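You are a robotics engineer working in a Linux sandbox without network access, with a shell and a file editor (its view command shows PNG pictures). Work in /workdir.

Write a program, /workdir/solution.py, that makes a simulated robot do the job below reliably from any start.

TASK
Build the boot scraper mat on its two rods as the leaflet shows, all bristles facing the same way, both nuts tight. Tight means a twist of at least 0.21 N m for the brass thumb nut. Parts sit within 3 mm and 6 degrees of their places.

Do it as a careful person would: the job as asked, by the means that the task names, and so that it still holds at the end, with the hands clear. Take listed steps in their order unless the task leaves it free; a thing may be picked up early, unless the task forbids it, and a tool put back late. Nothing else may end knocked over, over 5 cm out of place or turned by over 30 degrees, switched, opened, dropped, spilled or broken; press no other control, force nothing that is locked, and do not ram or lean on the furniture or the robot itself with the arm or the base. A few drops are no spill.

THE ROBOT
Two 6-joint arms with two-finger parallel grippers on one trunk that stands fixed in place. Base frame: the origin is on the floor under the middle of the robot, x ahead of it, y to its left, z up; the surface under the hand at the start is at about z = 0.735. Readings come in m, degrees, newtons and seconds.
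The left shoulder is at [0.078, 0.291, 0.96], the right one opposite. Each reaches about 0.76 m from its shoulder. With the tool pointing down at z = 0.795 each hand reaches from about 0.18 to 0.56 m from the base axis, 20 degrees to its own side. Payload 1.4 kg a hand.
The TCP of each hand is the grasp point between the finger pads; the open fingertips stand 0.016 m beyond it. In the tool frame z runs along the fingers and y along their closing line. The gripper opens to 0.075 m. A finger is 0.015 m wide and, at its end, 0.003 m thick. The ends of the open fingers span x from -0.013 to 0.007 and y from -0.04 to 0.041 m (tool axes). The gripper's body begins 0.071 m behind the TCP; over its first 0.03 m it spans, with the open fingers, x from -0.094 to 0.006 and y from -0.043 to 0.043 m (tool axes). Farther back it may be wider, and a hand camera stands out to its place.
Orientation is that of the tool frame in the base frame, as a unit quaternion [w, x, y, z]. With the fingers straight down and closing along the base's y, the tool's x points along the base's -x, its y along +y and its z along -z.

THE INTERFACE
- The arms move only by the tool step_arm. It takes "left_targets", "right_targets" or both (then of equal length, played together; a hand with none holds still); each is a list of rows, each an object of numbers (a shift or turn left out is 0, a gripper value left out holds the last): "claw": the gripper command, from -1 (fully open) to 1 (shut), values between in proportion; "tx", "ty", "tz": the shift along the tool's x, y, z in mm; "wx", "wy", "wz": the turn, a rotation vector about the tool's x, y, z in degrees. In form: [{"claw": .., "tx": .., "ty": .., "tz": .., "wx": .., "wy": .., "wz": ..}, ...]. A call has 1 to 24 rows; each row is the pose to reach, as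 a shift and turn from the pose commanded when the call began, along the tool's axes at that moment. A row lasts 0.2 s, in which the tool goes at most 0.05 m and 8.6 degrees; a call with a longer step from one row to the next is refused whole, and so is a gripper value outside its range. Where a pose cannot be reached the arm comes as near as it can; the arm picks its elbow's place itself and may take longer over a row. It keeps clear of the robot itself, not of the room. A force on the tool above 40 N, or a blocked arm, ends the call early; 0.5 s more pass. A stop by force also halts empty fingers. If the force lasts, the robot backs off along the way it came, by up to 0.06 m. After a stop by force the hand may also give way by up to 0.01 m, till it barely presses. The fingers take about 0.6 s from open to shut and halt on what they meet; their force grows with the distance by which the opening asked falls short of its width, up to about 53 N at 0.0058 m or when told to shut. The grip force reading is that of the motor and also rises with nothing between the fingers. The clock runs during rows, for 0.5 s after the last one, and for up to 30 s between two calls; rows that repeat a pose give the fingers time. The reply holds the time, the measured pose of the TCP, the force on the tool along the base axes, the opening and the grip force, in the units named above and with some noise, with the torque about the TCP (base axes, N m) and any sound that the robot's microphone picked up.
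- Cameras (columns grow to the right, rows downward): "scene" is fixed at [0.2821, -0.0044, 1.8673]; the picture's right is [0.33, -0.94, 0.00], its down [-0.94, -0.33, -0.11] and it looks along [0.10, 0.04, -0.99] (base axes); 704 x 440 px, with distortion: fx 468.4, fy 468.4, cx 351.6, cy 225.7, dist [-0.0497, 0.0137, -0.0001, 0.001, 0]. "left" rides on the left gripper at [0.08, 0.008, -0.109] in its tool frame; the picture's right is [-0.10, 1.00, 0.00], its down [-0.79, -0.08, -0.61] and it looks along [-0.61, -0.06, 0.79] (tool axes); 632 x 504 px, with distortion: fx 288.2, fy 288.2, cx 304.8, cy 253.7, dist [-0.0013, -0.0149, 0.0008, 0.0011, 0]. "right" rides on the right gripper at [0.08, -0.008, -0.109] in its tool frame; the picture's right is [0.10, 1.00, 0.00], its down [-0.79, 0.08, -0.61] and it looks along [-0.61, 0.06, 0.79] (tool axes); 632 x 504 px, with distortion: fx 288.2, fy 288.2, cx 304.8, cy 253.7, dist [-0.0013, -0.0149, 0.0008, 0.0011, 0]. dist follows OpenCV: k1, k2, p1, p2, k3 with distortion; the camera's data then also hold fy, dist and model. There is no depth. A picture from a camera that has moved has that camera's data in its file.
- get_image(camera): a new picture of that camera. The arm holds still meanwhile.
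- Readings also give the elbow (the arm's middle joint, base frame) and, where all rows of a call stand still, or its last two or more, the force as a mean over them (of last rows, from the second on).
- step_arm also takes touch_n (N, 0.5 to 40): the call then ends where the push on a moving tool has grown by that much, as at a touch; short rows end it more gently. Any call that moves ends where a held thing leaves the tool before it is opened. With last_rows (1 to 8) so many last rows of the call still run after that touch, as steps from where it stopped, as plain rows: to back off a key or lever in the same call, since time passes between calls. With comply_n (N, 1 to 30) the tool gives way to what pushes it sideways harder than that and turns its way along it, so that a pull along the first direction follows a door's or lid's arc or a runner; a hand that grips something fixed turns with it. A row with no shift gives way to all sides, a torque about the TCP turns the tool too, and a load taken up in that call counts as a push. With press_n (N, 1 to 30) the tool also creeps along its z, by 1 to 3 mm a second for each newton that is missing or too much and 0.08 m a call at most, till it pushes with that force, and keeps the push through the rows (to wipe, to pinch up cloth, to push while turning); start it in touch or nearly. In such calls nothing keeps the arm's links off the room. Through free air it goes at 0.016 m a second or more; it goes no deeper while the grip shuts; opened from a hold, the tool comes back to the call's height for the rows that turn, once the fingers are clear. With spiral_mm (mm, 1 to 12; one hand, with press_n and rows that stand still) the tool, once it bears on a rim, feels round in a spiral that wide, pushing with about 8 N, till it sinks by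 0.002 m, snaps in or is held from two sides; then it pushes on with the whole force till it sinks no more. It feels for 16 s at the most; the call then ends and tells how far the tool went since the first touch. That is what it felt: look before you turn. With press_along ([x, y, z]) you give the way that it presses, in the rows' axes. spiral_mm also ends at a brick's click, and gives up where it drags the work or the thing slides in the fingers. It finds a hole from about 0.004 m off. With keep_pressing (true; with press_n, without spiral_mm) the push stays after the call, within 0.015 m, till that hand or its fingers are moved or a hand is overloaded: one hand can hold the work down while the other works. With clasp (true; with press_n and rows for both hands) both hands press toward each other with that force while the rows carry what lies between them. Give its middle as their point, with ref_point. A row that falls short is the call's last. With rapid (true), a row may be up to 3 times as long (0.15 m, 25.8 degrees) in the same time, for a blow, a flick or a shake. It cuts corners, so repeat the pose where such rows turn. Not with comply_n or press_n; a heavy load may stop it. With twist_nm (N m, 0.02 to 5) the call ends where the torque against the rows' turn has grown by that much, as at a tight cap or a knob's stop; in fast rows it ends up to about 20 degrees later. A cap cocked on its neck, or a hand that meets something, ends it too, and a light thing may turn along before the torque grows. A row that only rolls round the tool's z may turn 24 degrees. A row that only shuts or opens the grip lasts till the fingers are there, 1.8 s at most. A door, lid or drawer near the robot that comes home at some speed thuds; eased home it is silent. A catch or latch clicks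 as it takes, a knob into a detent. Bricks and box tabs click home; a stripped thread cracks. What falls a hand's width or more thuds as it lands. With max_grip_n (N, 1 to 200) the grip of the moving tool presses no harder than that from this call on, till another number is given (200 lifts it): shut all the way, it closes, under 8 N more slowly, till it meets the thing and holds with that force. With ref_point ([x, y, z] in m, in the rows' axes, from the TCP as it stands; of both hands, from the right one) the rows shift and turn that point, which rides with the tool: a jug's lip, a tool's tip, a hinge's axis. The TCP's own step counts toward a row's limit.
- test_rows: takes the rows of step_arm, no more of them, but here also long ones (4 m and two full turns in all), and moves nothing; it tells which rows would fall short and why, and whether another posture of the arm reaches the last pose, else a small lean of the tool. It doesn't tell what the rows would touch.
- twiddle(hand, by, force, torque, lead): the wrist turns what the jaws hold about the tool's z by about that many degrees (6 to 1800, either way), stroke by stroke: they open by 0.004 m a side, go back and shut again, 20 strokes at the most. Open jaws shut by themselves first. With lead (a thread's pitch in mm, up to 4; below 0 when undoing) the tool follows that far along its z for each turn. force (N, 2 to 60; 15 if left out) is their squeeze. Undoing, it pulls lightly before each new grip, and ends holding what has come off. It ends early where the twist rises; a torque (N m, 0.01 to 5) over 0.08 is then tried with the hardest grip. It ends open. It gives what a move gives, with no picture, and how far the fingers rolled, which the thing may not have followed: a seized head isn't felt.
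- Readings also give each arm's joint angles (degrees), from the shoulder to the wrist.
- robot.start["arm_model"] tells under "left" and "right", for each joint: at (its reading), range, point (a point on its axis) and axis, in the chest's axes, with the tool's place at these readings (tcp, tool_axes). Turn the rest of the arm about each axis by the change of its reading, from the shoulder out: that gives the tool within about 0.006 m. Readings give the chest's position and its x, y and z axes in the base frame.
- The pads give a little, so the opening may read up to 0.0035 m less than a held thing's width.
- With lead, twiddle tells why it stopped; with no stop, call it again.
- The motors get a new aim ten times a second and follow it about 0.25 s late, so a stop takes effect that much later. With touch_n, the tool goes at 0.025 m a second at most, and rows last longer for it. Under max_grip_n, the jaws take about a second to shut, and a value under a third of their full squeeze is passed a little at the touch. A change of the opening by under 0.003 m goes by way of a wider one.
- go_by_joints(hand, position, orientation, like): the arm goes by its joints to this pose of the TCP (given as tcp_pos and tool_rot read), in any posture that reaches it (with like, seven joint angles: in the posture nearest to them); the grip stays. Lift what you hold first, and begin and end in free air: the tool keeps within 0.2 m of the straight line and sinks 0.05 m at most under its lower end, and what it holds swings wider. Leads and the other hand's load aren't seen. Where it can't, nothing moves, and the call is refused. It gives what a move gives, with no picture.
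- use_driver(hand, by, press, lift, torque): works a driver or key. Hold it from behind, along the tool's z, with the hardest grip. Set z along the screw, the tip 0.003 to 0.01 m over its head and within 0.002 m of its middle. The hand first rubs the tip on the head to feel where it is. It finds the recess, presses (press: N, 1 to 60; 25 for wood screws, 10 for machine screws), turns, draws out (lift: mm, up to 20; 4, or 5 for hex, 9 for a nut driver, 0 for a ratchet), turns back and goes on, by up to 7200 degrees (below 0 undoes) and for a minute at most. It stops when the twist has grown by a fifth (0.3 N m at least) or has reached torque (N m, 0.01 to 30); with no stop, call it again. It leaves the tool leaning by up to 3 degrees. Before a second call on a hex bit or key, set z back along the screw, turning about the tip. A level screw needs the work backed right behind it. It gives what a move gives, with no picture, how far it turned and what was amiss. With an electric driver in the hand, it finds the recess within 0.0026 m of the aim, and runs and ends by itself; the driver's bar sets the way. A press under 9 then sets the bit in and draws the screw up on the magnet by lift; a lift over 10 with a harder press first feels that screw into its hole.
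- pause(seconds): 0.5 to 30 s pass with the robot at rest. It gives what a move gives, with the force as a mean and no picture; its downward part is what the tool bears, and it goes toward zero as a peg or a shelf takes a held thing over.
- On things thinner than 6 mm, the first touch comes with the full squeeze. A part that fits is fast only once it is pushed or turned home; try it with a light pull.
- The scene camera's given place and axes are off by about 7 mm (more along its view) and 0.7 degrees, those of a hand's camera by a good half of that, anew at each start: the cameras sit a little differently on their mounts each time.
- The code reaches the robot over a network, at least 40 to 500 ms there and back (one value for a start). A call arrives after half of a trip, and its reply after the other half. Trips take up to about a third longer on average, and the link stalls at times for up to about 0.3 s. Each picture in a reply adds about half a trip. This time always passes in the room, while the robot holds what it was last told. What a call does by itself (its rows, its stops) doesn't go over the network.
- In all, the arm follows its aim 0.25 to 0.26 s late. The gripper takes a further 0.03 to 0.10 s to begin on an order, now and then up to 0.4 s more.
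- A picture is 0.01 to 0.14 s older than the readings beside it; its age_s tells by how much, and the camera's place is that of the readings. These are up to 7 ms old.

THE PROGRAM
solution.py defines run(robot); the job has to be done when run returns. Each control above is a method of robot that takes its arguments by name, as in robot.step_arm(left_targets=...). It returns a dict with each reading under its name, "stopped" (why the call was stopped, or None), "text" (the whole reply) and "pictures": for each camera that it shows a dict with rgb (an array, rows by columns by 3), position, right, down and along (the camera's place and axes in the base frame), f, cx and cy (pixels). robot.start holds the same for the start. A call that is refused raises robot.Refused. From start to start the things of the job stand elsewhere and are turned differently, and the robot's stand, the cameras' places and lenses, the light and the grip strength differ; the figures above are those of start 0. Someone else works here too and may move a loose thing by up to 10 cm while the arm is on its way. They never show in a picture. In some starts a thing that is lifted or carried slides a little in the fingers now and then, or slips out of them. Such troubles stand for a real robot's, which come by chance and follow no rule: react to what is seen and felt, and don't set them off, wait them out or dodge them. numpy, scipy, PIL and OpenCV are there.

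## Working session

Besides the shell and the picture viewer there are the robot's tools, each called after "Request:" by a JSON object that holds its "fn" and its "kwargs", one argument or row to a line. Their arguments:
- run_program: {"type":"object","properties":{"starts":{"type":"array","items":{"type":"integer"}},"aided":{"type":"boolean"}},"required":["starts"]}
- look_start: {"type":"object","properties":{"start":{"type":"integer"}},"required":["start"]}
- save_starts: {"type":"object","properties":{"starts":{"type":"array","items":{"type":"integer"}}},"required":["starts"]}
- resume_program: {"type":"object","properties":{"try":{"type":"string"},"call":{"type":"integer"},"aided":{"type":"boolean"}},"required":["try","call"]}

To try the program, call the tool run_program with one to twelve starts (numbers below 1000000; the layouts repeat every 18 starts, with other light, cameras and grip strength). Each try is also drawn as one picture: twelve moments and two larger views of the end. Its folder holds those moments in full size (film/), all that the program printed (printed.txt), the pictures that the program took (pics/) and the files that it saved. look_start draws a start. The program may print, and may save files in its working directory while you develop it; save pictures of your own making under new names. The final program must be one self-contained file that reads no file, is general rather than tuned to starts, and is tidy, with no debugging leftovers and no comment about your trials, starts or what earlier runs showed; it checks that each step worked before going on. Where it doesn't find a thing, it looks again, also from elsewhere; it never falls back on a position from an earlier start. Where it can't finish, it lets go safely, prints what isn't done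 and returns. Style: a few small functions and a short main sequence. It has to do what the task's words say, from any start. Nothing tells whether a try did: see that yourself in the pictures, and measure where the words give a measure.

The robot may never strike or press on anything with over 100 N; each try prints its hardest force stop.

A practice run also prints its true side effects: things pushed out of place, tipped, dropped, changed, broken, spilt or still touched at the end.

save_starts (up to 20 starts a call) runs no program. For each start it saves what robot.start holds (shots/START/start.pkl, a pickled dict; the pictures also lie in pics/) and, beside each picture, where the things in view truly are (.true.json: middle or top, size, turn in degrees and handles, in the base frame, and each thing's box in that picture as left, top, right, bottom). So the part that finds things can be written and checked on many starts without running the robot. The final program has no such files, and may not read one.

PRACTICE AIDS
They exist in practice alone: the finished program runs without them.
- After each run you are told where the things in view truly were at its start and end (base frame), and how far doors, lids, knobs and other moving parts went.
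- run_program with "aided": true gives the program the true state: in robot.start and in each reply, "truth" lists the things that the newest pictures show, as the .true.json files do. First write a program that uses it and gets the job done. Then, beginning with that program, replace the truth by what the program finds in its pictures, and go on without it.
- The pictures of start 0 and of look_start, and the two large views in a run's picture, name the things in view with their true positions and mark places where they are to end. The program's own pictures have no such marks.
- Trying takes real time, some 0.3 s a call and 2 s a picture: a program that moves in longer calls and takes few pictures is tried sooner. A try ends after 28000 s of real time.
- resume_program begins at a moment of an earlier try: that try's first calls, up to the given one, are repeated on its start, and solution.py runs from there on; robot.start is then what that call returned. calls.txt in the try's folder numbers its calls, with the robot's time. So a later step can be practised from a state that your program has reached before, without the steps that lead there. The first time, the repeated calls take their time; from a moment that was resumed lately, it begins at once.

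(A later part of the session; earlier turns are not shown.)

```bash
cd /workdir && cat src/e_arm.py src/f_cell.py src/g_survey.py
```

```text
# ---------------------------------------------------------------- moving an arm

ROW_KEYS = ('tx', 'ty', 'tz', 'wx', 'wy', 'wz')
FRICTION = np.array([0.2, 0.4, 0.48, 0.35, 0.4, 0.27])
NOTHING = np.zeros((0, 4))


def paced(waypoints, metres, degrees):
    """Joint angles along a path, so close that the tool goes and turns no more than given between them."""
    rows = []
    for start, end in zip(waypoints, waypoints[1:]):
        fine = np.linspace(start, end, 41)
        tools = link_frames(fine)[-1]
        steps = to_step(inv(tools[:-1]) @ tools[1:])
        cost = np.max([norm(steps[:, :3], axis=1) / metres, norm(steps[:, 3:], axis=1) / degrees,
                       abs(np.diff(fine, axis=0)).max(1) / (1.3 * degrees)], axis=0) + 1e-9
        cost = np.r_[0, np.cumsum(cost)]
        shares = np.interp(np.linspace(0, cost[-1], int(cost[-1]) + 2)[1:], cost, np.linspace(0, 1, 41))
        rows.extend(start + np.outer(shares, end - start))
    return np.array(rows)


def between(start, end, count):
    """Poses on the straight way from start to end."""
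    return start @ to_pose(np.outer(np.linspace(0, 1, count), to_step(inv(start) @ end)))


class Arm:
    """One arm. Joint angles are true ones, apart from those named read and aim."""

    def __init__(self, robot, name):
        self.robot, self.name, self.model = robot, name, Model(name, robot.start)
        self.other = self.white = self.view = self.load = self.hold = self.width = None
        self.claw, self.sag, self.adrift = -1.0, np.zeros(6), 0
        self.note(robot.start)
        self.aim = self.read

    def note(self, reply):
        self.read = solve_joints(inv(self.model.foot) @ read_pose(reply, self.name), reached=True)
        self.opening = reply[self.name + '_grip_width']
        self.reply = reply
        if self.load:
            self.load.pose = self.tool @ self.hold

    @property
    def joints(self):
        return self.read + self.model.error(self.read)

    @property
    def tool(self):
        return self.model.tool(self.joints)

    def balls(self, joints=None, opening=None, cargo=None):
        """The balls that fill the links, and those that fill the hand with its cargo."""
        frames = [self.model.stand @ frame for frame in link_frames(self.joints if joints is None else joints)]
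        hand = hand_balls(self.opening if opening is None else opening)
        hand = hand if cargo is None else np.vstack([hand, cargo])
        links = np.concatenate([place_balls(frames[k], balls) for k, balls in LINK_BALLS.items()], -2)
        return links, place_balls(frames[-1], hand)

    def cargo(self):
        """The balls of what it holds, in the tool's frame."""
        return place_balls(self.hold, self.load.balls()) if self.load else NOTHING

    def send(self, aims, **options):
        """Plays rows, given as joint angles to be read; tells why the arm stopped early, if it did."""
        for first in range(0, len(aims), 24):
            batch = aims[first:first + 24]
            steps = to_step(inv(link_frames(self.aim)[-1]) @ link_frames(batch)[-1]) * [1000, 1000, 1000, 1, 1, 1]
            rows = [dict(zip(ROW_KEYS, step), claw=self.claw) for step in steps.tolist()]
            try:
                reply = self.robot.step_arm(**{self.name + '_targets': rows}, **options)
            except self.robot.Refused as refusal:
                raise Failed(f'a move was refused: {refusal}') from refusal
            self.note(reply)
            self.other.note(reply)
            stopped = reply['stopped'] or ('a row fell short' if 'out of reach' in reply['text'] else None)
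            self.aim, self.adrift = (self.read, np.inf) if stopped else (batch[-1], self.adrift + 1)
            TRACE(self, batch, options, reply)
            if self.load and self.opening < self.width - 0.008:
                part, self.load = self.load, None
                raise (Failed if part.at_rods() else Lost)(f'a {part.kind.name} slipped out of the {self.name} hand')
            if stopped:
                return stopped
        return None

    def anchor(self):
        """The robot's command strays from the aim, call by call and at a stop; now and then this sets both to the pose that is read."""
        if self.adrift > (100 if self.load else 20):
            position, orientation, joints = (list(self.reply[self.name + key]) for key in ('_tcp_pos', '_tool_rot', '_joint angles'))
            with suppress(self.robot.Refused):
                reply = self.robot.go_by_joints(hand=self.name, position=position, orientation=orientation, like=joints)
                self.aim, self.adrift = self.read, 0
                self.note(reply)
                DEBUG('anchor', self.name, (self.read - self.aim).round(2), reply['stopped'])

    def follow(self, waypoints, metres=0.035, degrees=6.5, **options):
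        """Goes by the joints through the waypoints, aiming ahead of each joint by the angle that its friction takes."""
        waypoints = np.atleast_2d(waypoints)
        if np.isnan(waypoints).any():
            raise Failed(f'the {self.name} arm does not reach that far')
        reads = np.vstack([self.read, paced([self.read, *self.model.reading(waypoints)], metres, degrees)])
        if abs(reads[-1] - reads[-2]).max() > 1.5:
            reads = np.vstack([reads[:-1], reads[-2] + np.outer([0.6, 0.9, 1], reads[-1] - reads[-2])])
        aims, behind = [self.aim], self.read
        for read in reads[1:]:
            behind = np.clip(behind, read - 0.08, read + 0.08)
            aims.append(read + self.sag + FRICTION * (read - behind) / 0.08)
        return self.send(paced(aims, 0.048, 8.3), **options)

    def settle(self, waypoints, within=0.0015, **options):
        """Goes to a place in free air and corrects until the fingers are within that distance of it."""
        goal = np.atleast_2d(waypoints)[-1]
        spots = np.vstack([np.zeros((1, 4)), self.cargo()])[:, :3]
        for _ in range(8):
            stopped = self.follow(waypoints, **options)
            if stopped:
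                return stopped
            self.sag, waypoints = self.sag + (0.3 if self.load and self.load.kind.long else 0.1) * (goal - self.joints), goal
            miss = (place(self.tool, spots) - place(self.model.tool(goal), spots)) * [1, 1, 0.5]
            DEBUG('   settle', (abs(miss).max(0) * [1e3, 1e3, 2e3]).round(1), (self.joints - goal).round(2))
            if norm(miss, axis=1).max() < within:
                break
        return None

    def way_to(self, tool, start=None):
        """The joint angles along the straight way to a tool pose."""
        start = self.tool if start is None else start
        return self.model.solve(between(start, tool, int(norm((tool - start)[:3, 3]) / 0.015) + 3)[1:])

    def open(self, opening, **options):
        self.claw = float(np.clip(1 - 2 * opening / FULL_OPENING, -1, 1))
        self.send(np.array([self.aim]), **options)


# ---------------------------------------------------------------- the cell: both arms and what stands round them

Shot = namedtuple('Shot', 'arm picture read opening other_read other_opening')

FIXTURE = [BOARD] + CRADLE + RODS
FURNITURE = [Box((0, 0, TABLE_Z - 0.2), (1, 1.5, 0.2), ''), Box((0.455, 0, 0), (0.3, 1.5, 0.05), ''),
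             Box((0.475, 0, 0), (0.3, 1.5, 0.26), '')]
ROBOT = [Box((0.047, 0, 0.83), (0.123, 0.46, 0.033), ''), Box((-0.04, 0, 1.0), (0.08, 0.07, 1.0), '')]
ROBOT_BALLS = np.array([[0.06, y, 0.925, 0.055] for y in (0.3, -0.3)])
STRETCHED = -48
PARKED = np.array([35, -25, 15, 75, 0, 0])


def stack_to(height, margin=0.0):
    """The room that the stack takes up to that height."""
    return Box((-0.005, 0, height / 2), (0.023 + margin, 0.135 + margin, height / 2), '')


def thinned(count, most):
    """Some ranks below count: all of the first ones, ever fewer of the later ones."""
    return np.unique(np.geomspace(1, count, most).astype(int)) - 1 if count else []


def connect(start, goal, advance, somewhere):
    """A free path, found by growing two trees toward random places and toward each other; or None."""
    def grow(tree, target):
        path = min(tree, key=lambda path: norm(path[-1] - target))
        tree.append(path + [advance(path[-1], target)])
        return tree[-1]

    trees = [[start]], [[goal]]
    for k in range(400):
        one = grow(trees[k % 2], somewhere()) if k else [start]
        two = grow(trees[1 - k % 2], one[-1])
        if (one[-1] == two[-1]).all():
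            return (one + two[-2::-1])[::-1 if k % 2 else 1]
    return None


def shortened(path, advance):
    """The path with its corners cut where that is free."""
    for _ in range(40 * (len(path) > 2)):
        first, last = np.sort(RNG.choice(len(path) - 1, 2, replace=len(path) < 3))
        start, end = (path[k] + np.clip(RNG.uniform(-0.5, 1.5), 0, 1) * (path[k + 1] - path[k]) for k in (first, last))
        if first < last and (advance(start, end) == end).all():
            path = path[:first + 1] + [start, end] + path[last + 1:]
            path = [point for point, before in zip(path, [np.inf] + path) if norm(point - before) > 1e-6]


class Cell:
    def __init__(self, robot):
        self.robot, self.parts, self.mishaps = robot, [], 0
        self.arms = left, right = Arm(robot, 'left'), Arm(robot, 'right')
        left.other, right.other = right, left
        self.keep_out = []

    @contextmanager
    def keeping_out(self, shape):
        """Meanwhile the hands stay out of that shape."""
        self.keep_out = shape
        try:
            yield
        finally:
            self.keep_out = []

    def loose(self, kind):
        return [part for part in self.parts if part.kind is kind and not part.placed]

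    def lying(self, kind):
        return [part for part in self.loose(kind) if not (part.at_rods() or self.holder(part))]

    def ready(self, kind):
        return [part for part in self.lying(kind) if not part.fallen()]

    def holder(self, part):
        return next((arm for arm in self.arms if arm.load is part), None)

    def part_blocks(self, *without):
        return [block for part in self.parts if part not in without and not self.holder(part) for block in part.blocks()]

    def gaps(self, arm, joints, opening=None, cargo=None, without=(), alone=False):
        """For each set of joint angles, the least distance from the arm and its cargo to anything else."""
        links, hand = arm.balls(joints, opening, arm.cargo() if cargo is None else cargo)
        room = blocks_of(FIXTURE + PEGS + FURNITURE) + blocks_of(ROBOT, arm.model.base) + self.part_blocks(*without)
        whole = np.concatenate([links, hand], -2)
        as_read = place_balls(arm.model.foot @ link_frames(joints - arm.model.terms[OFFSETS])[-1], HAND_BODY)
        own = np.min([gap_to_balls(hand, links[:, :7]), gap_to_balls(hand, place_balls(arm.model.base, ROBOT_BALLS)),
                      gap_to_blocks(as_read, blocks_of(ROBOT))], axis=0)
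        gaps = np.min([gap_to_blocks(whole, room), gap_to_blocks(hand, blocks_of(self.keep_out)), own - 0.005], axis=0)
        if not alone:
            gaps = np.minimum(gaps, gap_to_balls(whole, np.vstack(arm.other.balls(cargo=arm.other.cargo()))) - 0.012)
        ahead = place(inv(arm.model.stand), links[:, -1, :3])
        folded = (ahead[:, :2] * np.c_[np.cos(np.radians(joints[:, 0])), np.sin(np.radians(joints[:, 0]))]).sum(1) < 0.08
        return np.where(folded, -1, gaps)

    def route(self, arm, goal, margin=0.018, **options):
        """Waypoints by which the arm gets to the goal clear of everything, or None."""
        ends = np.array([arm.joints, goal])
        end_gaps = self.gaps(arm, ends, **options)

        def advance(start, end):
            joints = np.linspace(start, end, int(abs(end - start).max() / 2.5) + 2)
            relaxed = (end_gaps - 0.001 + 0.0008 * abs(joints[:, None] - ends).max(2)).min(1)
            blocked = (self.gaps(arm, joints, **options) < np.minimum(margin, relaxed))[1:]
            return joints[max(blocked.argmax() - 1, 0)] if blocked.any() else end

        def somewhere():
            nodes = ends[0] + np.clip(RNG.uniform(-0.3, 1.3, (50, 1)), 0, 1) * (ends[1] - ends[0]) + RNG.normal(0, RNG.uniform(5, 40), (50, 6))
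            return nodes[(arm.model.room(nodes) > 4).argmax()]

        path = connect(*ends, advance, somewhere) if arm.model.room(goal) > 0 and end_gaps[1] > 0 else None
        return None if path is None else shortened(path, advance)[1:]

    def travel(self, arm, goal, settle=False, **options):
        """Takes the arm to the goal, parking the other one if that is in the way."""
        path = self.route(arm, goal, **options) if self.gaps(arm, goal[None], **options) >= self.gaps(
            arm, goal[None], alone=True, **options).clip(max=0.012) else None
        if path is None and not arm.other.load:
            self.park(arm.other)
            path = self.route(arm, goal, **options)
        if path is None:
            raise Failed(f'no free way for the {arm.name} arm')
        self.drive(arm, path, settle)

    def drive(self, arm, path, settle=False):
        arm.anchor()
        arm.sag = np.zeros(6)
        stopped = arm.settle(path, 0.003) if settle else arm.follow(path)
        if stopped:
            raise Failed(f'the {arm.name} arm was stopped: {stopped}')

    def make_room(self, arm, joints):
        """Parks the other arm if it would be near the arm at any of these joint angles."""
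        if gap_to_balls(np.concatenate(arm.balls(joints, cargo=arm.cargo()), -2), np.vstack(arm.other.balls())).min() < 0.03:
            self.park(arm.other)

    def park(self, arm):
        goal = PARKED * [arm.model.side, 1, 1, 1, 1, 1]
        path = self.route(arm, goal) if abs(arm.joints - goal).max() > 8 else None
        if path is not None:
            self.drive(arm, path)

    # ------------------------------------------------------------ looking

    def landmarks(self):
        return FIXTURE + [body._replace(middle=part.pose[:3, 3] + body.middle)
                          for part in self.parts if part.placed for body in part.kind.shape if body.half]

    def screens(self, *without):
        """What may hide a part from a camera, apart from the arms."""
        return blocks_of(CRADLE + RODS) + [block for part in self.parts if part not in without for block in part.blocks()]

    def snap(self, arm):
        """A view from the arm's camera, posed as the arm's model expects it."""
        picture = self.robot.get_image(camera=arm.name)['pictures'][arm.name]
        read = solve_joints(inv(arm.model.foot) @ given_pose(picture) @ inv(arm.model.given_lens), reached=True)
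        arm.view = self.view_of(Shot(arm, picture, read, arm.opening, arm.other.read, arm.other.opening))
        return arm.view

    def view_of(self, shot):
        arm, other = shot.arm, shot.arm.other
        own = np.vstack(arm.balls(shot.read + arm.model.error(shot.read), shot.opening))
        others = np.vstack(other.balls(shot.other_read + other.model.error(shot.other_read), shot.other_opening)) + [0, 0, 0, 0.0005]
        pose, spread, _ = arm.model.expect(shot.read)
        view = View(shot.picture, pose, arm.white, np.vstack([own, others]), blocks_of(ROBOT, arm.model.base))
        return view.but(spread=spread, shot=shot)

    def fix(self, view, learn=True):
        """The view with its camera's pose corrected by the fixture's edges in it."""
        arm = view.shot.arm
        screened = view.behind([block for part in self.parts if not part.placed for block in part.blocks()]).but(spread=EXACT)
        widths, attempts = ((8, 5, 3, 2), 10) if len(arm.model.sightings) < 5 else ((3, 2), 2)
        fit = locate([screened], self.landmarks(), np.eye(4), view.spread, widths, attempts)
        if fit.support < 0.55 and fit.shown[0] > 30:
            fit = best_fit([fit, locate([screened], self.landmarks(), np.eye(4), 3 * view.spread, (8, 5, 3, 2), 4)])
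        if len(arm.model.sightings) < 5:
            fit = hop_on([screened], self.landmarks(), np.eye(4), view.spread, fit, 15)
        DEBUG('fix', arm.name, round(fit.support, 2), round(fit.contrast, 2), fit.shown.round(), STEP(fit.pose), 'sd', (norm(fit.spread, axis=1) * MM).round(1))
        SHOW('fix', [screened], self.landmarks(), fit.pose) if fit.support < 0.6 else None
        if fit.support > 0.6 and learn:
            arm.model.learn(view.shot.read, view.pose, fit)
            view = self.view_of(view.shot).but(pose=view.pose)
        if fit.support > 0.4:
            return view.corrected(fit, 0.0003 if fit.support > 0.5 else 0.0008)
        return view.but(spread=2 * view.spread)

    def look(self, arm):
        return self.fix(self.snap(arm))

    def viewpoints(self, arm, target, near, far):
        """Joint angles that bring the target into the open half of the picture, and the cameras' poses there."""
        count = 8000
        tools = pointing(RNG.uniform(-120, 120, count), RNG.uniform(-30, 70, count)) @ turn(2, RNG.uniform(-100, 100, count))
        spots = unit(RNG.uniform((-0.45, -0.55, 1), (0.45, -0.25, 1), (count, 3))) * RNG.uniform(near, far, (count, 1))
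        tools[:, :3, 3] = target - (tools[:, :3, :3] @ place(arm.model.mount, spots)[..., None])[..., 0]
        joints = arm.model.solve(tools)
        usable = (arm.model.room(joints) > 7) & (joints[:, 2] > STRETCHED)
        return joints[usable], tools[usable] @ arm.model.mount

    def first_free(self, arm, joints, merits, margin):
        """The best of the joint angles that are clear of everything, or None."""
        ranked = joints[np.argsort(-merits)[:900]]
        for first in range(0, len(ranked), 100):
            free = ranked[first:first + 100][self.gaps(arm, ranked[first:first + 100]) > margin]
            if len(free):
                return free[0]
        return None

    def look_down(self, arm, target, near=0.3, far=0.48):
        """Yields a view of the target, if one can be had: from steeply above, in a posture unlike the earlier ones."""
        joints, cameras = self.viewpoints(arm, target, near, far)
        earlier = np.array([sighting.read for sighting in arm.model.sightings] + [arm.read])
        merits = unit(cameras[:, :3, 3] - target)[:, 2] + 0.003 * norm(joints[:, None] - earlier, axis=2).min(1).clip(max=60)
        goal = self.first_free(arm, joints, merits - 0.001 * norm(joints - arm.joints, axis=1), 0.025)
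        if goal is not None:
            with suppress(Failed):
                self.travel(arm, goal)
                yield self.look(arm)


# ---------------------------------------------------------------- getting to know the place

SURVEY_TARGETS = ((0, 0, 0.05), (-0.15, 0.12, 0), (0.06, 0.1, 0), (0, -0.05, 0.1), (-0.05, 0.33, 0), (-0.04, 0.48, 0))


def fit_fixture(view, guess, spread):
    """Fits the fixture near a guess that may be far off along the line of sight, beginning with and without the thin rods."""
    sight = np.c_[np.r_[(inv(guess) @ view.pose)[:3, 3], 0, 0, 0]]
    near = narrowed(1.5 * spread, widened(doubt(0.011, 0.004, 10, 4), 0.06 * sight))
    starts = guess, search([view], [BOARD] + CRADLE, guess, near, (20, 14, 8, 4), 0.3)
    fit = best_fit(locate([view], FIXTURE, start, 1.5 * spread, (12, 8, 4, 2), 6, 0.7 * near) for start in starts)
    return hop_on([view], FIXTURE, guess, 1.5 * spread, fit, 30)


def find_fixture(cell, arm):
    """Looks for the base slat in its cradle, and gives the arm's model its first sighting."""
    home, found = arm.joints, []
    for swing in (0, -15, 20, -30, 40, 10, -8):
        arm.follow(home + [swing * arm.model.side, 0, 0, 0, 0, 0])
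        view = cell.snap(arm)
        spread, view.spread = view.spread, EXACT
        guesses = likely_places(top_view([view]), CRADLE, np.arange(-12, 13, 3), 3)
        for guess in guesses[:1] + guesses:
            fit = fit_fixture(view, guess, spread)
            DEBUG('fixture', arm.name, round(fit.support, 2), round(fit.contrast, 2), fit.shown.round(), STEP(fit.pose))
            found.append((fit.merit * min(fit.shown[0] / 150, 1), fit, view))
            if found[-1][0] > 0.45:
                break
        merit, fit, view = max(found, key=lambda entry: entry[0], default=(0, None, None))
        if merit > 0.45:
            break
    if merit < 0.3:
        raise Failed('the base slat with its rods was not found')
    SHOW('first', [view], FIXTURE, fit.pose)
    arm.model.fixture = arm.model.fixture @ shift(*fit.pose[:2, 3])
    arm.model.learn(view.shot.read, view.pose, fit)
    arm.white = view.corrected(fit, 0).board_colour()
    return view


def survey(cell):
    """Views of the whole board and the table beside it, from both hands."""
    for arm in cell.arms:
        cell.park(arm.other)
        for x, y, z in SURVEY_TARGETS:
            yield from cell.look_down(arm, np.array([x, y * arm.model.side, z]))


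def calibrate(cell):
    """Lifts the hands, learns where both arms truly are, and gives the views taken meanwhile."""
    for arm in cell.arms:
        arm.follow(arm.joints + [0, -10, 0, 0, 0, 0])
    with cell.keeping_out([Box((0, 0, 0), (1.5, 1.5, ROD_TOP + 0.02), '')]):
        shots = [find_fixture(cell, arm).shot for arm in cell.arms]
        while min(len(arm.model.sightings) for arm in cell.arms) < 4:
            if len(shots) > 30:
                raise Failed('the cameras do not see the base slat well enough')
            shots += [view.shot for view in survey(cell)] or shots
    for arm in cell.arms:
        arm.model.learn_mount([shot.picture for shot in shots if shot.arm is arm])
    return [cell.fix(cell.view_of(shot), learn=False) for shot in shots[-14:]]


def take_stock(cell, views):
    """Replaces the loose parts by those that the views show."""
    views = list(views)
    cell.parts = [part for part in cell.parts if part.at_rods() or cell.holder(part)]
    for kind in KINDS:
        missing = kind.count - sum(part.kind is kind for part in cell.parts)
        if missing:
            cell.parts += find_parts([view.behind(cell.screens()) for view in views], kind, missing, cell.parts)
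    DEBUG('stock', [(kind.name, len(cell.loose(kind))) for kind in KINDS]); VIEWS('stock', views)
```

```bash
cd /workdir && cat src/h_pick.py src/m_main.py
```

```text
# ---------------------------------------------------------------- picking up and putting down

Grasp = namedtuple('Grasp', 'merit arm part grip opening aside', defaults=(0, 0))

PAD_REAR = np.array([(0.007, 0, 0.016), (0.007, 0, -0.02)])
PAD_FRONT = np.array([(0.007, 0, 0.016), (-0.004, 0, 0.016), (-0.02, 0, 0), (-0.039, 0, -0.02)])
ABOVE, HOVER = 0.075, 0.035
YAWS = np.arange(-180, 180, 10)
BACK = shift(z=-0.055)
GENTLE, HARD = 12, 200


def pinch(kind, lean):
    """The tool in the frame of a part that it holds from above, by the part's waist."""
    tool = pointing(0, lean)
    edges = [place(tool, edge) for edge in (PAD_REAR, PAD_FRONT)]
    height = edges[1][:, 2].min() + kind.bite
    rear, front = (np.interp(height, edge[:, 2], edge[:, 0]) for edge in edges)
    return shift(-rear - min((front - rear) / 2, 0.009), 0, kind.waist - height) @ tool


def raised(tools, height):
    """Tool poses taken off a part: straight up, or along the fingers where the hand leans back."""
    poses = np.array(tools)
    poses[..., :3, 3] += height * np.where(poses[..., 2:3, 0] > 0.15, -poses[..., :3, 2], [0, 0, 1])
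    return poses


def top_grips(part, leans=(-28, -15, 0, 15, 25, 36, 44), tilts=(0, 9, -9, 16, -16)):
    """Tool poses, in the part's frame, for taking it from above: a long one beside its middle, a round one from any
    side, and if need be with one finger higher than the other."""
    kind = part.kind
    if kind.long:
        return np.array([shift(0.018 - kind.width / 2, y) @ turn(2, yaw) @ pinch(kind, lean)
                         for y in (-0.1, -0.08, -0.06, 0.06, 0.08, 0.1) for yaw in (90, -90) for lean in (-15, 0, 15, 30)])
    if part.off_peg():
        kind, tilts = kind._replace(bite=kind.waist), [0]
    return np.vstack([turn(2, YAWS) @ shift(z=kind.waist + max(0.00037 * abs(tilt) - 0.002, 0)) @ turn(0, tilt)
                      @ shift(z=-kind.waist) @ pinch(kind, lean) for lean in leans for tilt in tilts])


def reach_merit(cell, arm, tools, heights, **options):
    """For each tool pose, raised by each of the heights: the least gap, capped by the joints' room; below 0 if out of reach."""
    merits = np.full(len(tools), 0.06)
    for height in heights:
        joints = arm.model.solve(raised(tools, height))
        room = arm.model.room(joints)
        merits[room < 5] = -1
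        alive = merits > 0
        if alive.any():
            gaps = cell.gaps(arm, joints[alive], alone=True, **options)
            merits[alive] = np.minimum(merits[alive], np.minimum(gaps, room[alive] / 2000))
    return merits


def rate_grips(cell, arm, part, grips):
    """The grasps of a lying part that the arm can make with these grips, the best first.

    After mishaps chance has a say, and a wide open hand may stand aside to rake a small part out of a tight place."""
    grasps, tools = [], part.pose @ grips
    costs = (0.004 * np.maximum(tools[:, 2, 0], 0) + 0.008 * abs(tools[:, 2, 1]) + 0.008 * abs(tools[:, 2, 0]) * part.off_peg()
             + RNG.uniform(0, 0.001 * min(cell.mishaps, 3), len(grips)))
    wide = FULL_OPENING - 0.001 - part.kind.width
    rakes = [(wide, side * (wide / 2 - 0.005), 0.01) for side in (1, -1) if cell.mishaps and not (part.kind.long or on_peg(part.pose))]
    for play, aside, penalty in [(0.018, 0, 0), (0.01, 0, 0.003)] + rakes:
        opening = part.kind.width + play
        merits = reach_merit(cell, arm, tools @ shift(y=aside), (0.005, 0.025, 0.05, ABOVE), opening=opening, cargo=NOTHING, without=[part])
        grasps += [Grasp(min(merit, 0.007) + 0.1 * merit - penalty - cost, arm, part, grip, opening, aside)
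                   for merit, cost, grip in zip(merits, costs, grips) if merit > 0.002]
        if len(grasps) > 3:
            break
    return sorted(grasps, key=lambda grasp: -grasp.merit)


def all_grasps(cell, parts, **options):
    grasps = [grasp for arm, part in product(cell.arms, parts) for grasp in rate_grips(cell, arm, part, top_grips(part, **options))]
    return sorted(grasps, key=lambda grasp: -grasp.merit)


def seeming_pose(cell, arm, part):
    """Where a lying part seems to be from the arm that hovers over it."""
    view = cell.snap(arm).behind(cell.screens(part)).but(spread=EXACT)
    VIEWS('lying', [view], part.kind.name, part.pose)
    shape = part.kind.shape + [PEGS[0]._replace(middle=(0, 0, -PEG_TOP / 2))] * on_peg(part.pose)
    spread = (np.diag([0.002, 0.002, 0.0015, 0.7, 1, 0.7]) if part.kind.long else
              doubt(0.0018, 0.0015, 3 if part.toppled() else 0.7, 0))
    fit = locate([view], shape, part.pose, spread, (5, 3, 2), 4)
    if fit.support < 0.65 or fit.weakest < 0.5:
        fit = best_fit([fit, locate([view], shape, part.pose, spread @ doubt(2, 1.5, 1, 1), (8, 5, 3, 2), 6)])
    DEBUG('lying', part.kind.name, round(fit.contrast, 2), round(fit.support, 2), round(fit.weakest, 2), fit.shown, STEP(inv(part.pose) @ fit.pose))
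    SHOW('lying', [view], shape, fit.pose, 0.15 if part.kind.long else 0.04)
    if fit.shown[0] < 8:
        return part.pose
    if fit.support < 0.5 or fit.weakest < 0.4 or fit.contrast < 0.1 or norm((fit.pose - part.pose)[:3, 3]) > 0.011:
        raise Lost(f'a {part.kind.name} is not where it was')
    return fit.pose


def close_on(arm, part, width, gently=False):
    """Shuts the fingers on a part and tells whether they hold it."""
    for force in (GENTLE, HARD) if gently else (HARD,):
        arm.open(0, max_grip_n=force)
        DEBUG('closed', part.kind.name, arm.opening, arm.reply[arm.name + '_grasp_force'])
    if not width - 0.006 < arm.opening < width + 0.003:
        return False
    arm.load, arm.hold, arm.width = part, inv(arm.tool) @ part.pose, arm.opening
    return True


def withdraw(arm, opening, step=BACK):
    """Lets go and moves the hand away by a step along its own axes."""
    arm.load, arm.sag = None, np.zeros(6)
    arm.open(opening, max_grip_n=HARD)
    arm.follow(arm.way_to(arm.tool @ step), metres=0.012)


def upward(arm, height=ABOVE):
    """The step, along the tool's axes, that lifts the hand."""
    return inv(arm.tool) @ raised(arm.tool, height)


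def pick(cell, grasp):
    arm, part, opening, grip = grasp.arm, grasp.part, grasp.opening, grasp.grip @ shift(y=grasp.aside)
    DEBUG('pick', arm.name, part.kind.name, round(grasp.merit * 1e3, 1), STEP(part.pose), 'tool z', (part.pose @ grip)[:3, 2].round(2), opening)
    arm.open(opening)
    above = arm.model.solve(raised(part.pose @ grip, ABOVE))
    cell.make_room(arm, np.array([above, arm.model.solve(part.pose @ grip)]))
    cell.travel(arm, above)
    arm.settle(arm.way_to(raised(part.pose @ grip, HOVER)), 0.003)
    part.pose = seeming_pose(cell, arm, part)
    tool = shift(z=-0.001) @ part.pose @ grip
    stopped = arm.settle(arm.way_to(tool), 0.002, metres=0.01)
    if part.off_peg() and not stopped:
        arm.follow(arm.way_to(shift(z=-0.003) @ tool))
    DEBUG('at grasp', STEP(inv(part.pose @ grip) @ arm.tool), 'dz', ((arm.tool - part.pose @ grip)[2, 3] * 1e3).round(1))
    if stopped or not close_on(arm, part, part.kind.width, gently=grasp.aside or abs(tool[2, 1]) > 0.1):
        withdraw(arm, opening, upward(arm))
        raise Lost(f'a {part.kind.name} was not grasped')
    arm.hold = shift(y=-(arm.hold @ grasp.grip)[1, 3]) @ arm.hold
    arm.follow(arm.way_to(arm.tool @ upward(arm)), metres=0.015)


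def parted(kind, grip):
    """How far the fingers open to let go of a part on the board."""
    return kind.height + 0.008 if abs(grip[2, 1]) > 0.7 else kind.width + 0.018


def clear_places(cell, part):
    """Poses on the board at which a part lies clear of everything, the handiest first; a washer belongs on a peg."""
    if part.kind is WASHER:
        poses = np.vstack([shift(*peg.middle[:2], PEG_TOP) @ turn(2, YAWS) for peg in PEGS])
        return poses[gap_to_blocks(place_balls(poses, part.balls()), cell.screens(part)) > 0.004]
    count = 12000 if part.kind.long else 4000
    poses = turn(2, RNG.uniform(-180, 180, count))
    poses[:, :2, 3] = RNG.uniform((-0.2, -0.4), (0.12, 0.4), (count, 2))
    balls = place_balls(poses, part.balls())
    on_board = (abs(balls[..., :2] - BOARD.middle[:2]) < np.subtract(BOARD.half[:2], 0.018)).all((1, 2))
    gaps = gap_to_blocks(balls, cell.screens(part) + blocks_of(PEGS + [stack_to(ROD_TOP, 0.035)]))
    costs = norm(poses[:, :2, 3] - (-0.11, 0), axis=1) - 5 * np.minimum(gaps, 0.04) + (gaps < 0.015)
    return poses[[k for k in np.argsort(costs) if on_board[k] and gaps[k] > 0.007][:600]]


def free_spots(cell, arm, part, grip):
    """The clear places at which the arm can put a part down with this grip."""
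    poses = clear_places(cell, part)
    for tool, heights in ((grip, (0.006, 0.03, ABOVE)), (grip @ BACK, [0.006])):
        if len(poses):
            poses = poses[reach_merit(cell, arm, poses @ tool, heights, opening=parted(part.kind, grip), cargo=NOTHING, without=[part]) > 0.004]
    return poses


def lower(cell, arm, tool):
    above = arm.model.solve(raised(tool, ABOVE))
    cell.make_room(arm, np.array([above, arm.model.solve(tool)]))
    cell.travel(arm, above)
    if arm.settle(arm.way_to(raised(tool, 0.02)), 0.003):
        raise Failed(f'the {arm.name} arm was stopped on its way down')
    arm.follow(arm.way_to(shift(z=-0.003) @ tool), metres=0.007)


def put_down(cell, arm, pose):
    """Brings the part in the arm's hand to that pose, on the board or on a peg, and lets go."""
    part, tool = arm.load, pose @ inv(arm.hold)
    if on_peg(pose):
        thread(cell, arm, pose, heading(pose))
        cell.park(arm.other)
    else:
        lower(cell, arm, tool)
    DEBUG('put down', STEP(pose), STEP(inv(pose) @ part.pose))
    part.pose, arm.load = resting(part.kind, part.pose), None
    withdraw(arm, parted(part.kind, tool), BACK if abs(tool[2, 1]) > 0.7 else upward(arm))


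def set_aside(cell, arm):
    """Lays what the arm holds on a free spot; a long part that is held from the front goes down on its far edge."""
    tilt = shift(0.018) @ turn(1, 40 * (abs(arm.hold[1, 2]) > 0.7)) @ shift(-0.018)
    spots = free_spots(cell, arm, arm.load, tilt @ inv(arm.hold))
    if not len(spots):
        raise Failed(f'there is no room for the {arm.load.kind.name} on the board')
    put_down(cell, arm, spots[0] @ tilt)


def empty_hands(cell):
    for arm in cell.arms:
        if arm.load:
            set_aside(cell, arm)


def stand_up(cell, part):
    """Takes a spacer that lies on its side, and sets it down rocked so far that it falls onto its end."""
    middle = np.array([0, 0, SPACER.height / 2, 1])
    for first, second in ((44, -15), (-15, 44), (36, -15), (-15, 36), (25, -28)):
        grips = inv(TOPPLE) @ turn(2, [0, 180]) @ pinch(SPACER._replace(waist=SPACER.width / 2), first)
        for grasp in sorted((grasp for arm in cell.arms for grasp in rate_grips(cell, arm, part, grips)), key=lambda grasp: -grasp.merit):
            rocked = shift(z=0.0135) @ pointing(0, second) @ shift(*-(inv(grasp.grip) @ middle)[:3])
            for spot in free_spots(cell, grasp.arm, part, rocked)[:1]:
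                pick(cell, grasp)
                grasp.arm.hold = inv(rocked)
                put_down(cell, grasp.arm, spot)
                return True
    return False


def relocate(cell, parts, suits=bool):
    """Moves one of the parts to a free spot that suits and tells which; None if there is no way to."""
    grasps = all_grasps(cell, parts)
    for grasp in grasps[:1] + [grasps[k] for k in RNG.permutation(len(grasps))[:5]]:
        spots = free_spots(cell, grasp.arm, grasp.part, grasp.grip)
        for rank in thinned(len(spots), 15):
            if suits(Part(grasp.part.kind, spots[rank])):
                pick(cell, grasp)
                put_down(cell, grasp.arm, spots[rank])
                return grasp.part
    return None


def rescue_small_parts(cell):
    """Moves away the small parts that the finished stack would shut in."""
    def can_take(part, **options):
        with cell.keeping_out([stack_to(ROD_TOP)]):
            grasps = all_grasps(cell, [part], **options)
        return grasps and grasps[0].merit > 0.005

    empty_hands(cell)
    shut_in = [part for part in cell.ready(SPACER) + cell.ready(NUT) if (abs(part.pose[:2, 3]) < (0.13, 0.2)).all() and not can_take(part)]
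    while moved := relocate(cell, shut_in, lambda moved: can_take(moved, leans=[36], tilts=[0])):
        shut_in.remove(moved)


# ---------------------------------------------------------------- the job

LAYERS = (BAR, SPACER, SLAT, SPACER, BAR, SPACER, SLAT, SPACER, BAR, SLAT, WASHER, NUT)
ROD_LEANS = (0, 15, 30, 36, 42)
MOST_MISHAPS = 10


def seats():
    """The leaflet's steps: each part's kind and the pose in which it is to end."""
    height = BASE_TOP
    for kind in LAYERS:
        for y in (0,) if kind.long else (ROD_Y, -ROD_Y):
            yield kind, shift(0, y, height)
        height += kind.height


def best_yaw(cell, arm, kind, seat, grip):
    """The turn with which a round part best goes onto its rod in this grip, and its cost."""
    costs = rod_costs(cell, arm, kind, seat, turn(2, YAWS) @ grip)
    return YAWS[costs.argmin()], costs.min()


def round_planner(cell, kind, seat):
    """A function that gives the best grasp among some round parts for getting one to that seat, or None.

    Parts behind the stack and near it go first."""
    costs = {(arm, lean): best_yaw(cell, arm, kind, seat, pinch(kind, lean))[1] for arm, lean in product(cell.arms, ROD_LEANS)}

    def plan(parts):
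        choices = [(cost - 12 * grasp.merit - 0.2 * part.pose[0, 3], grasp)
                   for (arm, lean), cost in costs.items() if np.isfinite(cost)
                   for part in parts for grasp in rate_grips(cell, arm, part, top_grips(part, [lean], [0]))[:1]]
        return min(choices, key=lambda choice: choice[0], default=(0, None))[1]
    return plan


def fetch(cell, kind, seat):
    """Picks up a part for that seat, after laying it elsewhere if it lies badly, and gives that part."""
    if not cell.ready(kind):
        raise Lost(f'no {kind.name} is seen')
    plan = (long_planner if kind.long else round_planner)(cell, kind, seat)
    grasp = plan(cell.ready(kind))
    if grasp is None and relocate(cell, cell.ready(kind), lambda moved: plan([moved])):
        grasp = plan(cell.ready(kind))
    if grasp is None:
        raise Lost(f'no {kind.name} can be taken')
    pick(cell, grasp)
    return grasp.part


def put_on_rods(cell, arm, seat):
    """Takes the part in the arm's hand onto the rods and down them."""
    kind, yaw = arm.load.kind, 0
    if not kind.long:
        arm.hold = arm.hold @ turn(2, np.degrees(np.arctan2(-arm.hold[1, 0], arm.hold[1, 1])))
        yaw = best_yaw(cell, arm, kind, seat, inv(arm.hold))[0]
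    elif abs(arm.hold[1, 2]) < 0.7:
        hand_over(cell, arm, seat)
        arm = arm.other
    thread(cell, arm, seat, yaw)
    slide_down(cell, arm, seat)


def mount(cell, kind, seat):
    """Gets a part of that kind onto that seat, going on from wherever an earlier attempt ended."""
    part = next((part for part in cell.loose(kind) if cell.holder(part) or part.at_rods()), None)
    part = part or fetch(cell, kind, seat)
    if cell.holder(part):
        put_on_rods(cell, cell.holder(part), seat)
    elif kind is NUT:
        find_on_rods(cell, part, seat)
    if kind is NUT:
        CHECKPOINT(cell, 'nut')
        screw_down(cell, part, seat)
    for _ in range(4):
        if find_on_rods(cell, part, seat):
            part.pose, part.placed = seat, True
            return
        if kind.long:
            press_down(cell, part, seat)
    raise Failed(f'the {kind.name} does not come down to its place')


def get_clear(cell, arm):
    """Backs a hand off from whatever it is near, by the freest way; a held part comes straight up off the rods."""
    if cell.gaps(arm, arm.joints[None])[0] < 0.008:
        tools = [arm.tool @ step for step in (upward(arm, 0.04), BACK, upward(arm, 0.03) @ BACK)]
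        if arm.load and arm.load.at_rods():
            tools = [shift(z=ROD_TOP + 0.025 - arm.load.pose[2, 3]) @ arm.tool]
        ways = [way for way in map(arm.way_to, tools) if (arm.model.room(way) > 0).all()]
        if ways:
            arm.follow(max(ways, key=lambda way: cell.gaps(arm, way).mean()), metres=0.01)


def restock(cell):
    """Looks everything over anew, and puts right what has fallen."""
    empty_hands(cell)
    take_stock(cell, survey(cell))
    righted = [stand_up(cell, part) for part in cell.lying(SPACER) if part.toppled()]
    righted += [relocate(cell, [part]) for part in cell.lying(WASHER) if part.off_peg()]
    if any(righted):
        take_stock(cell, survey(cell))
    rescue_small_parts(cell)


def persist(cell, step, *arguments):
    """Does a step of the job. After a mishap it gets clear, looks again if a part is lost, and tries anew;
    after every third one it first lays down what it holds."""
    lost = False
    for cell.mishaps in range(MOST_MISHAPS + 1):
        try:
            for arm in cell.arms:
                get_clear(cell, arm)
            if cell.mishaps % 3 == 0:
                empty_hands(cell)
            if lost:
                restock(cell)
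            lost = False
            return step(cell, *arguments)
        except Failed as failure:
            DEBUG('FAILED', failure); print(STATE['calls'], round(STATE['t']), failure)
            lost = lost or isinstance(failure, Lost)
            if cell.mishaps == MOST_MISHAPS:
                raise


def leave(cell):
    """Lays down what the hands still hold, and takes them away from the work."""
    for arm in cell.arms:
        with suppress(Failed):
            get_clear(cell, arm)
            if arm.load:
                set_aside(cell, arm)
        with suppress(Failed):
            cell.park(arm)
```

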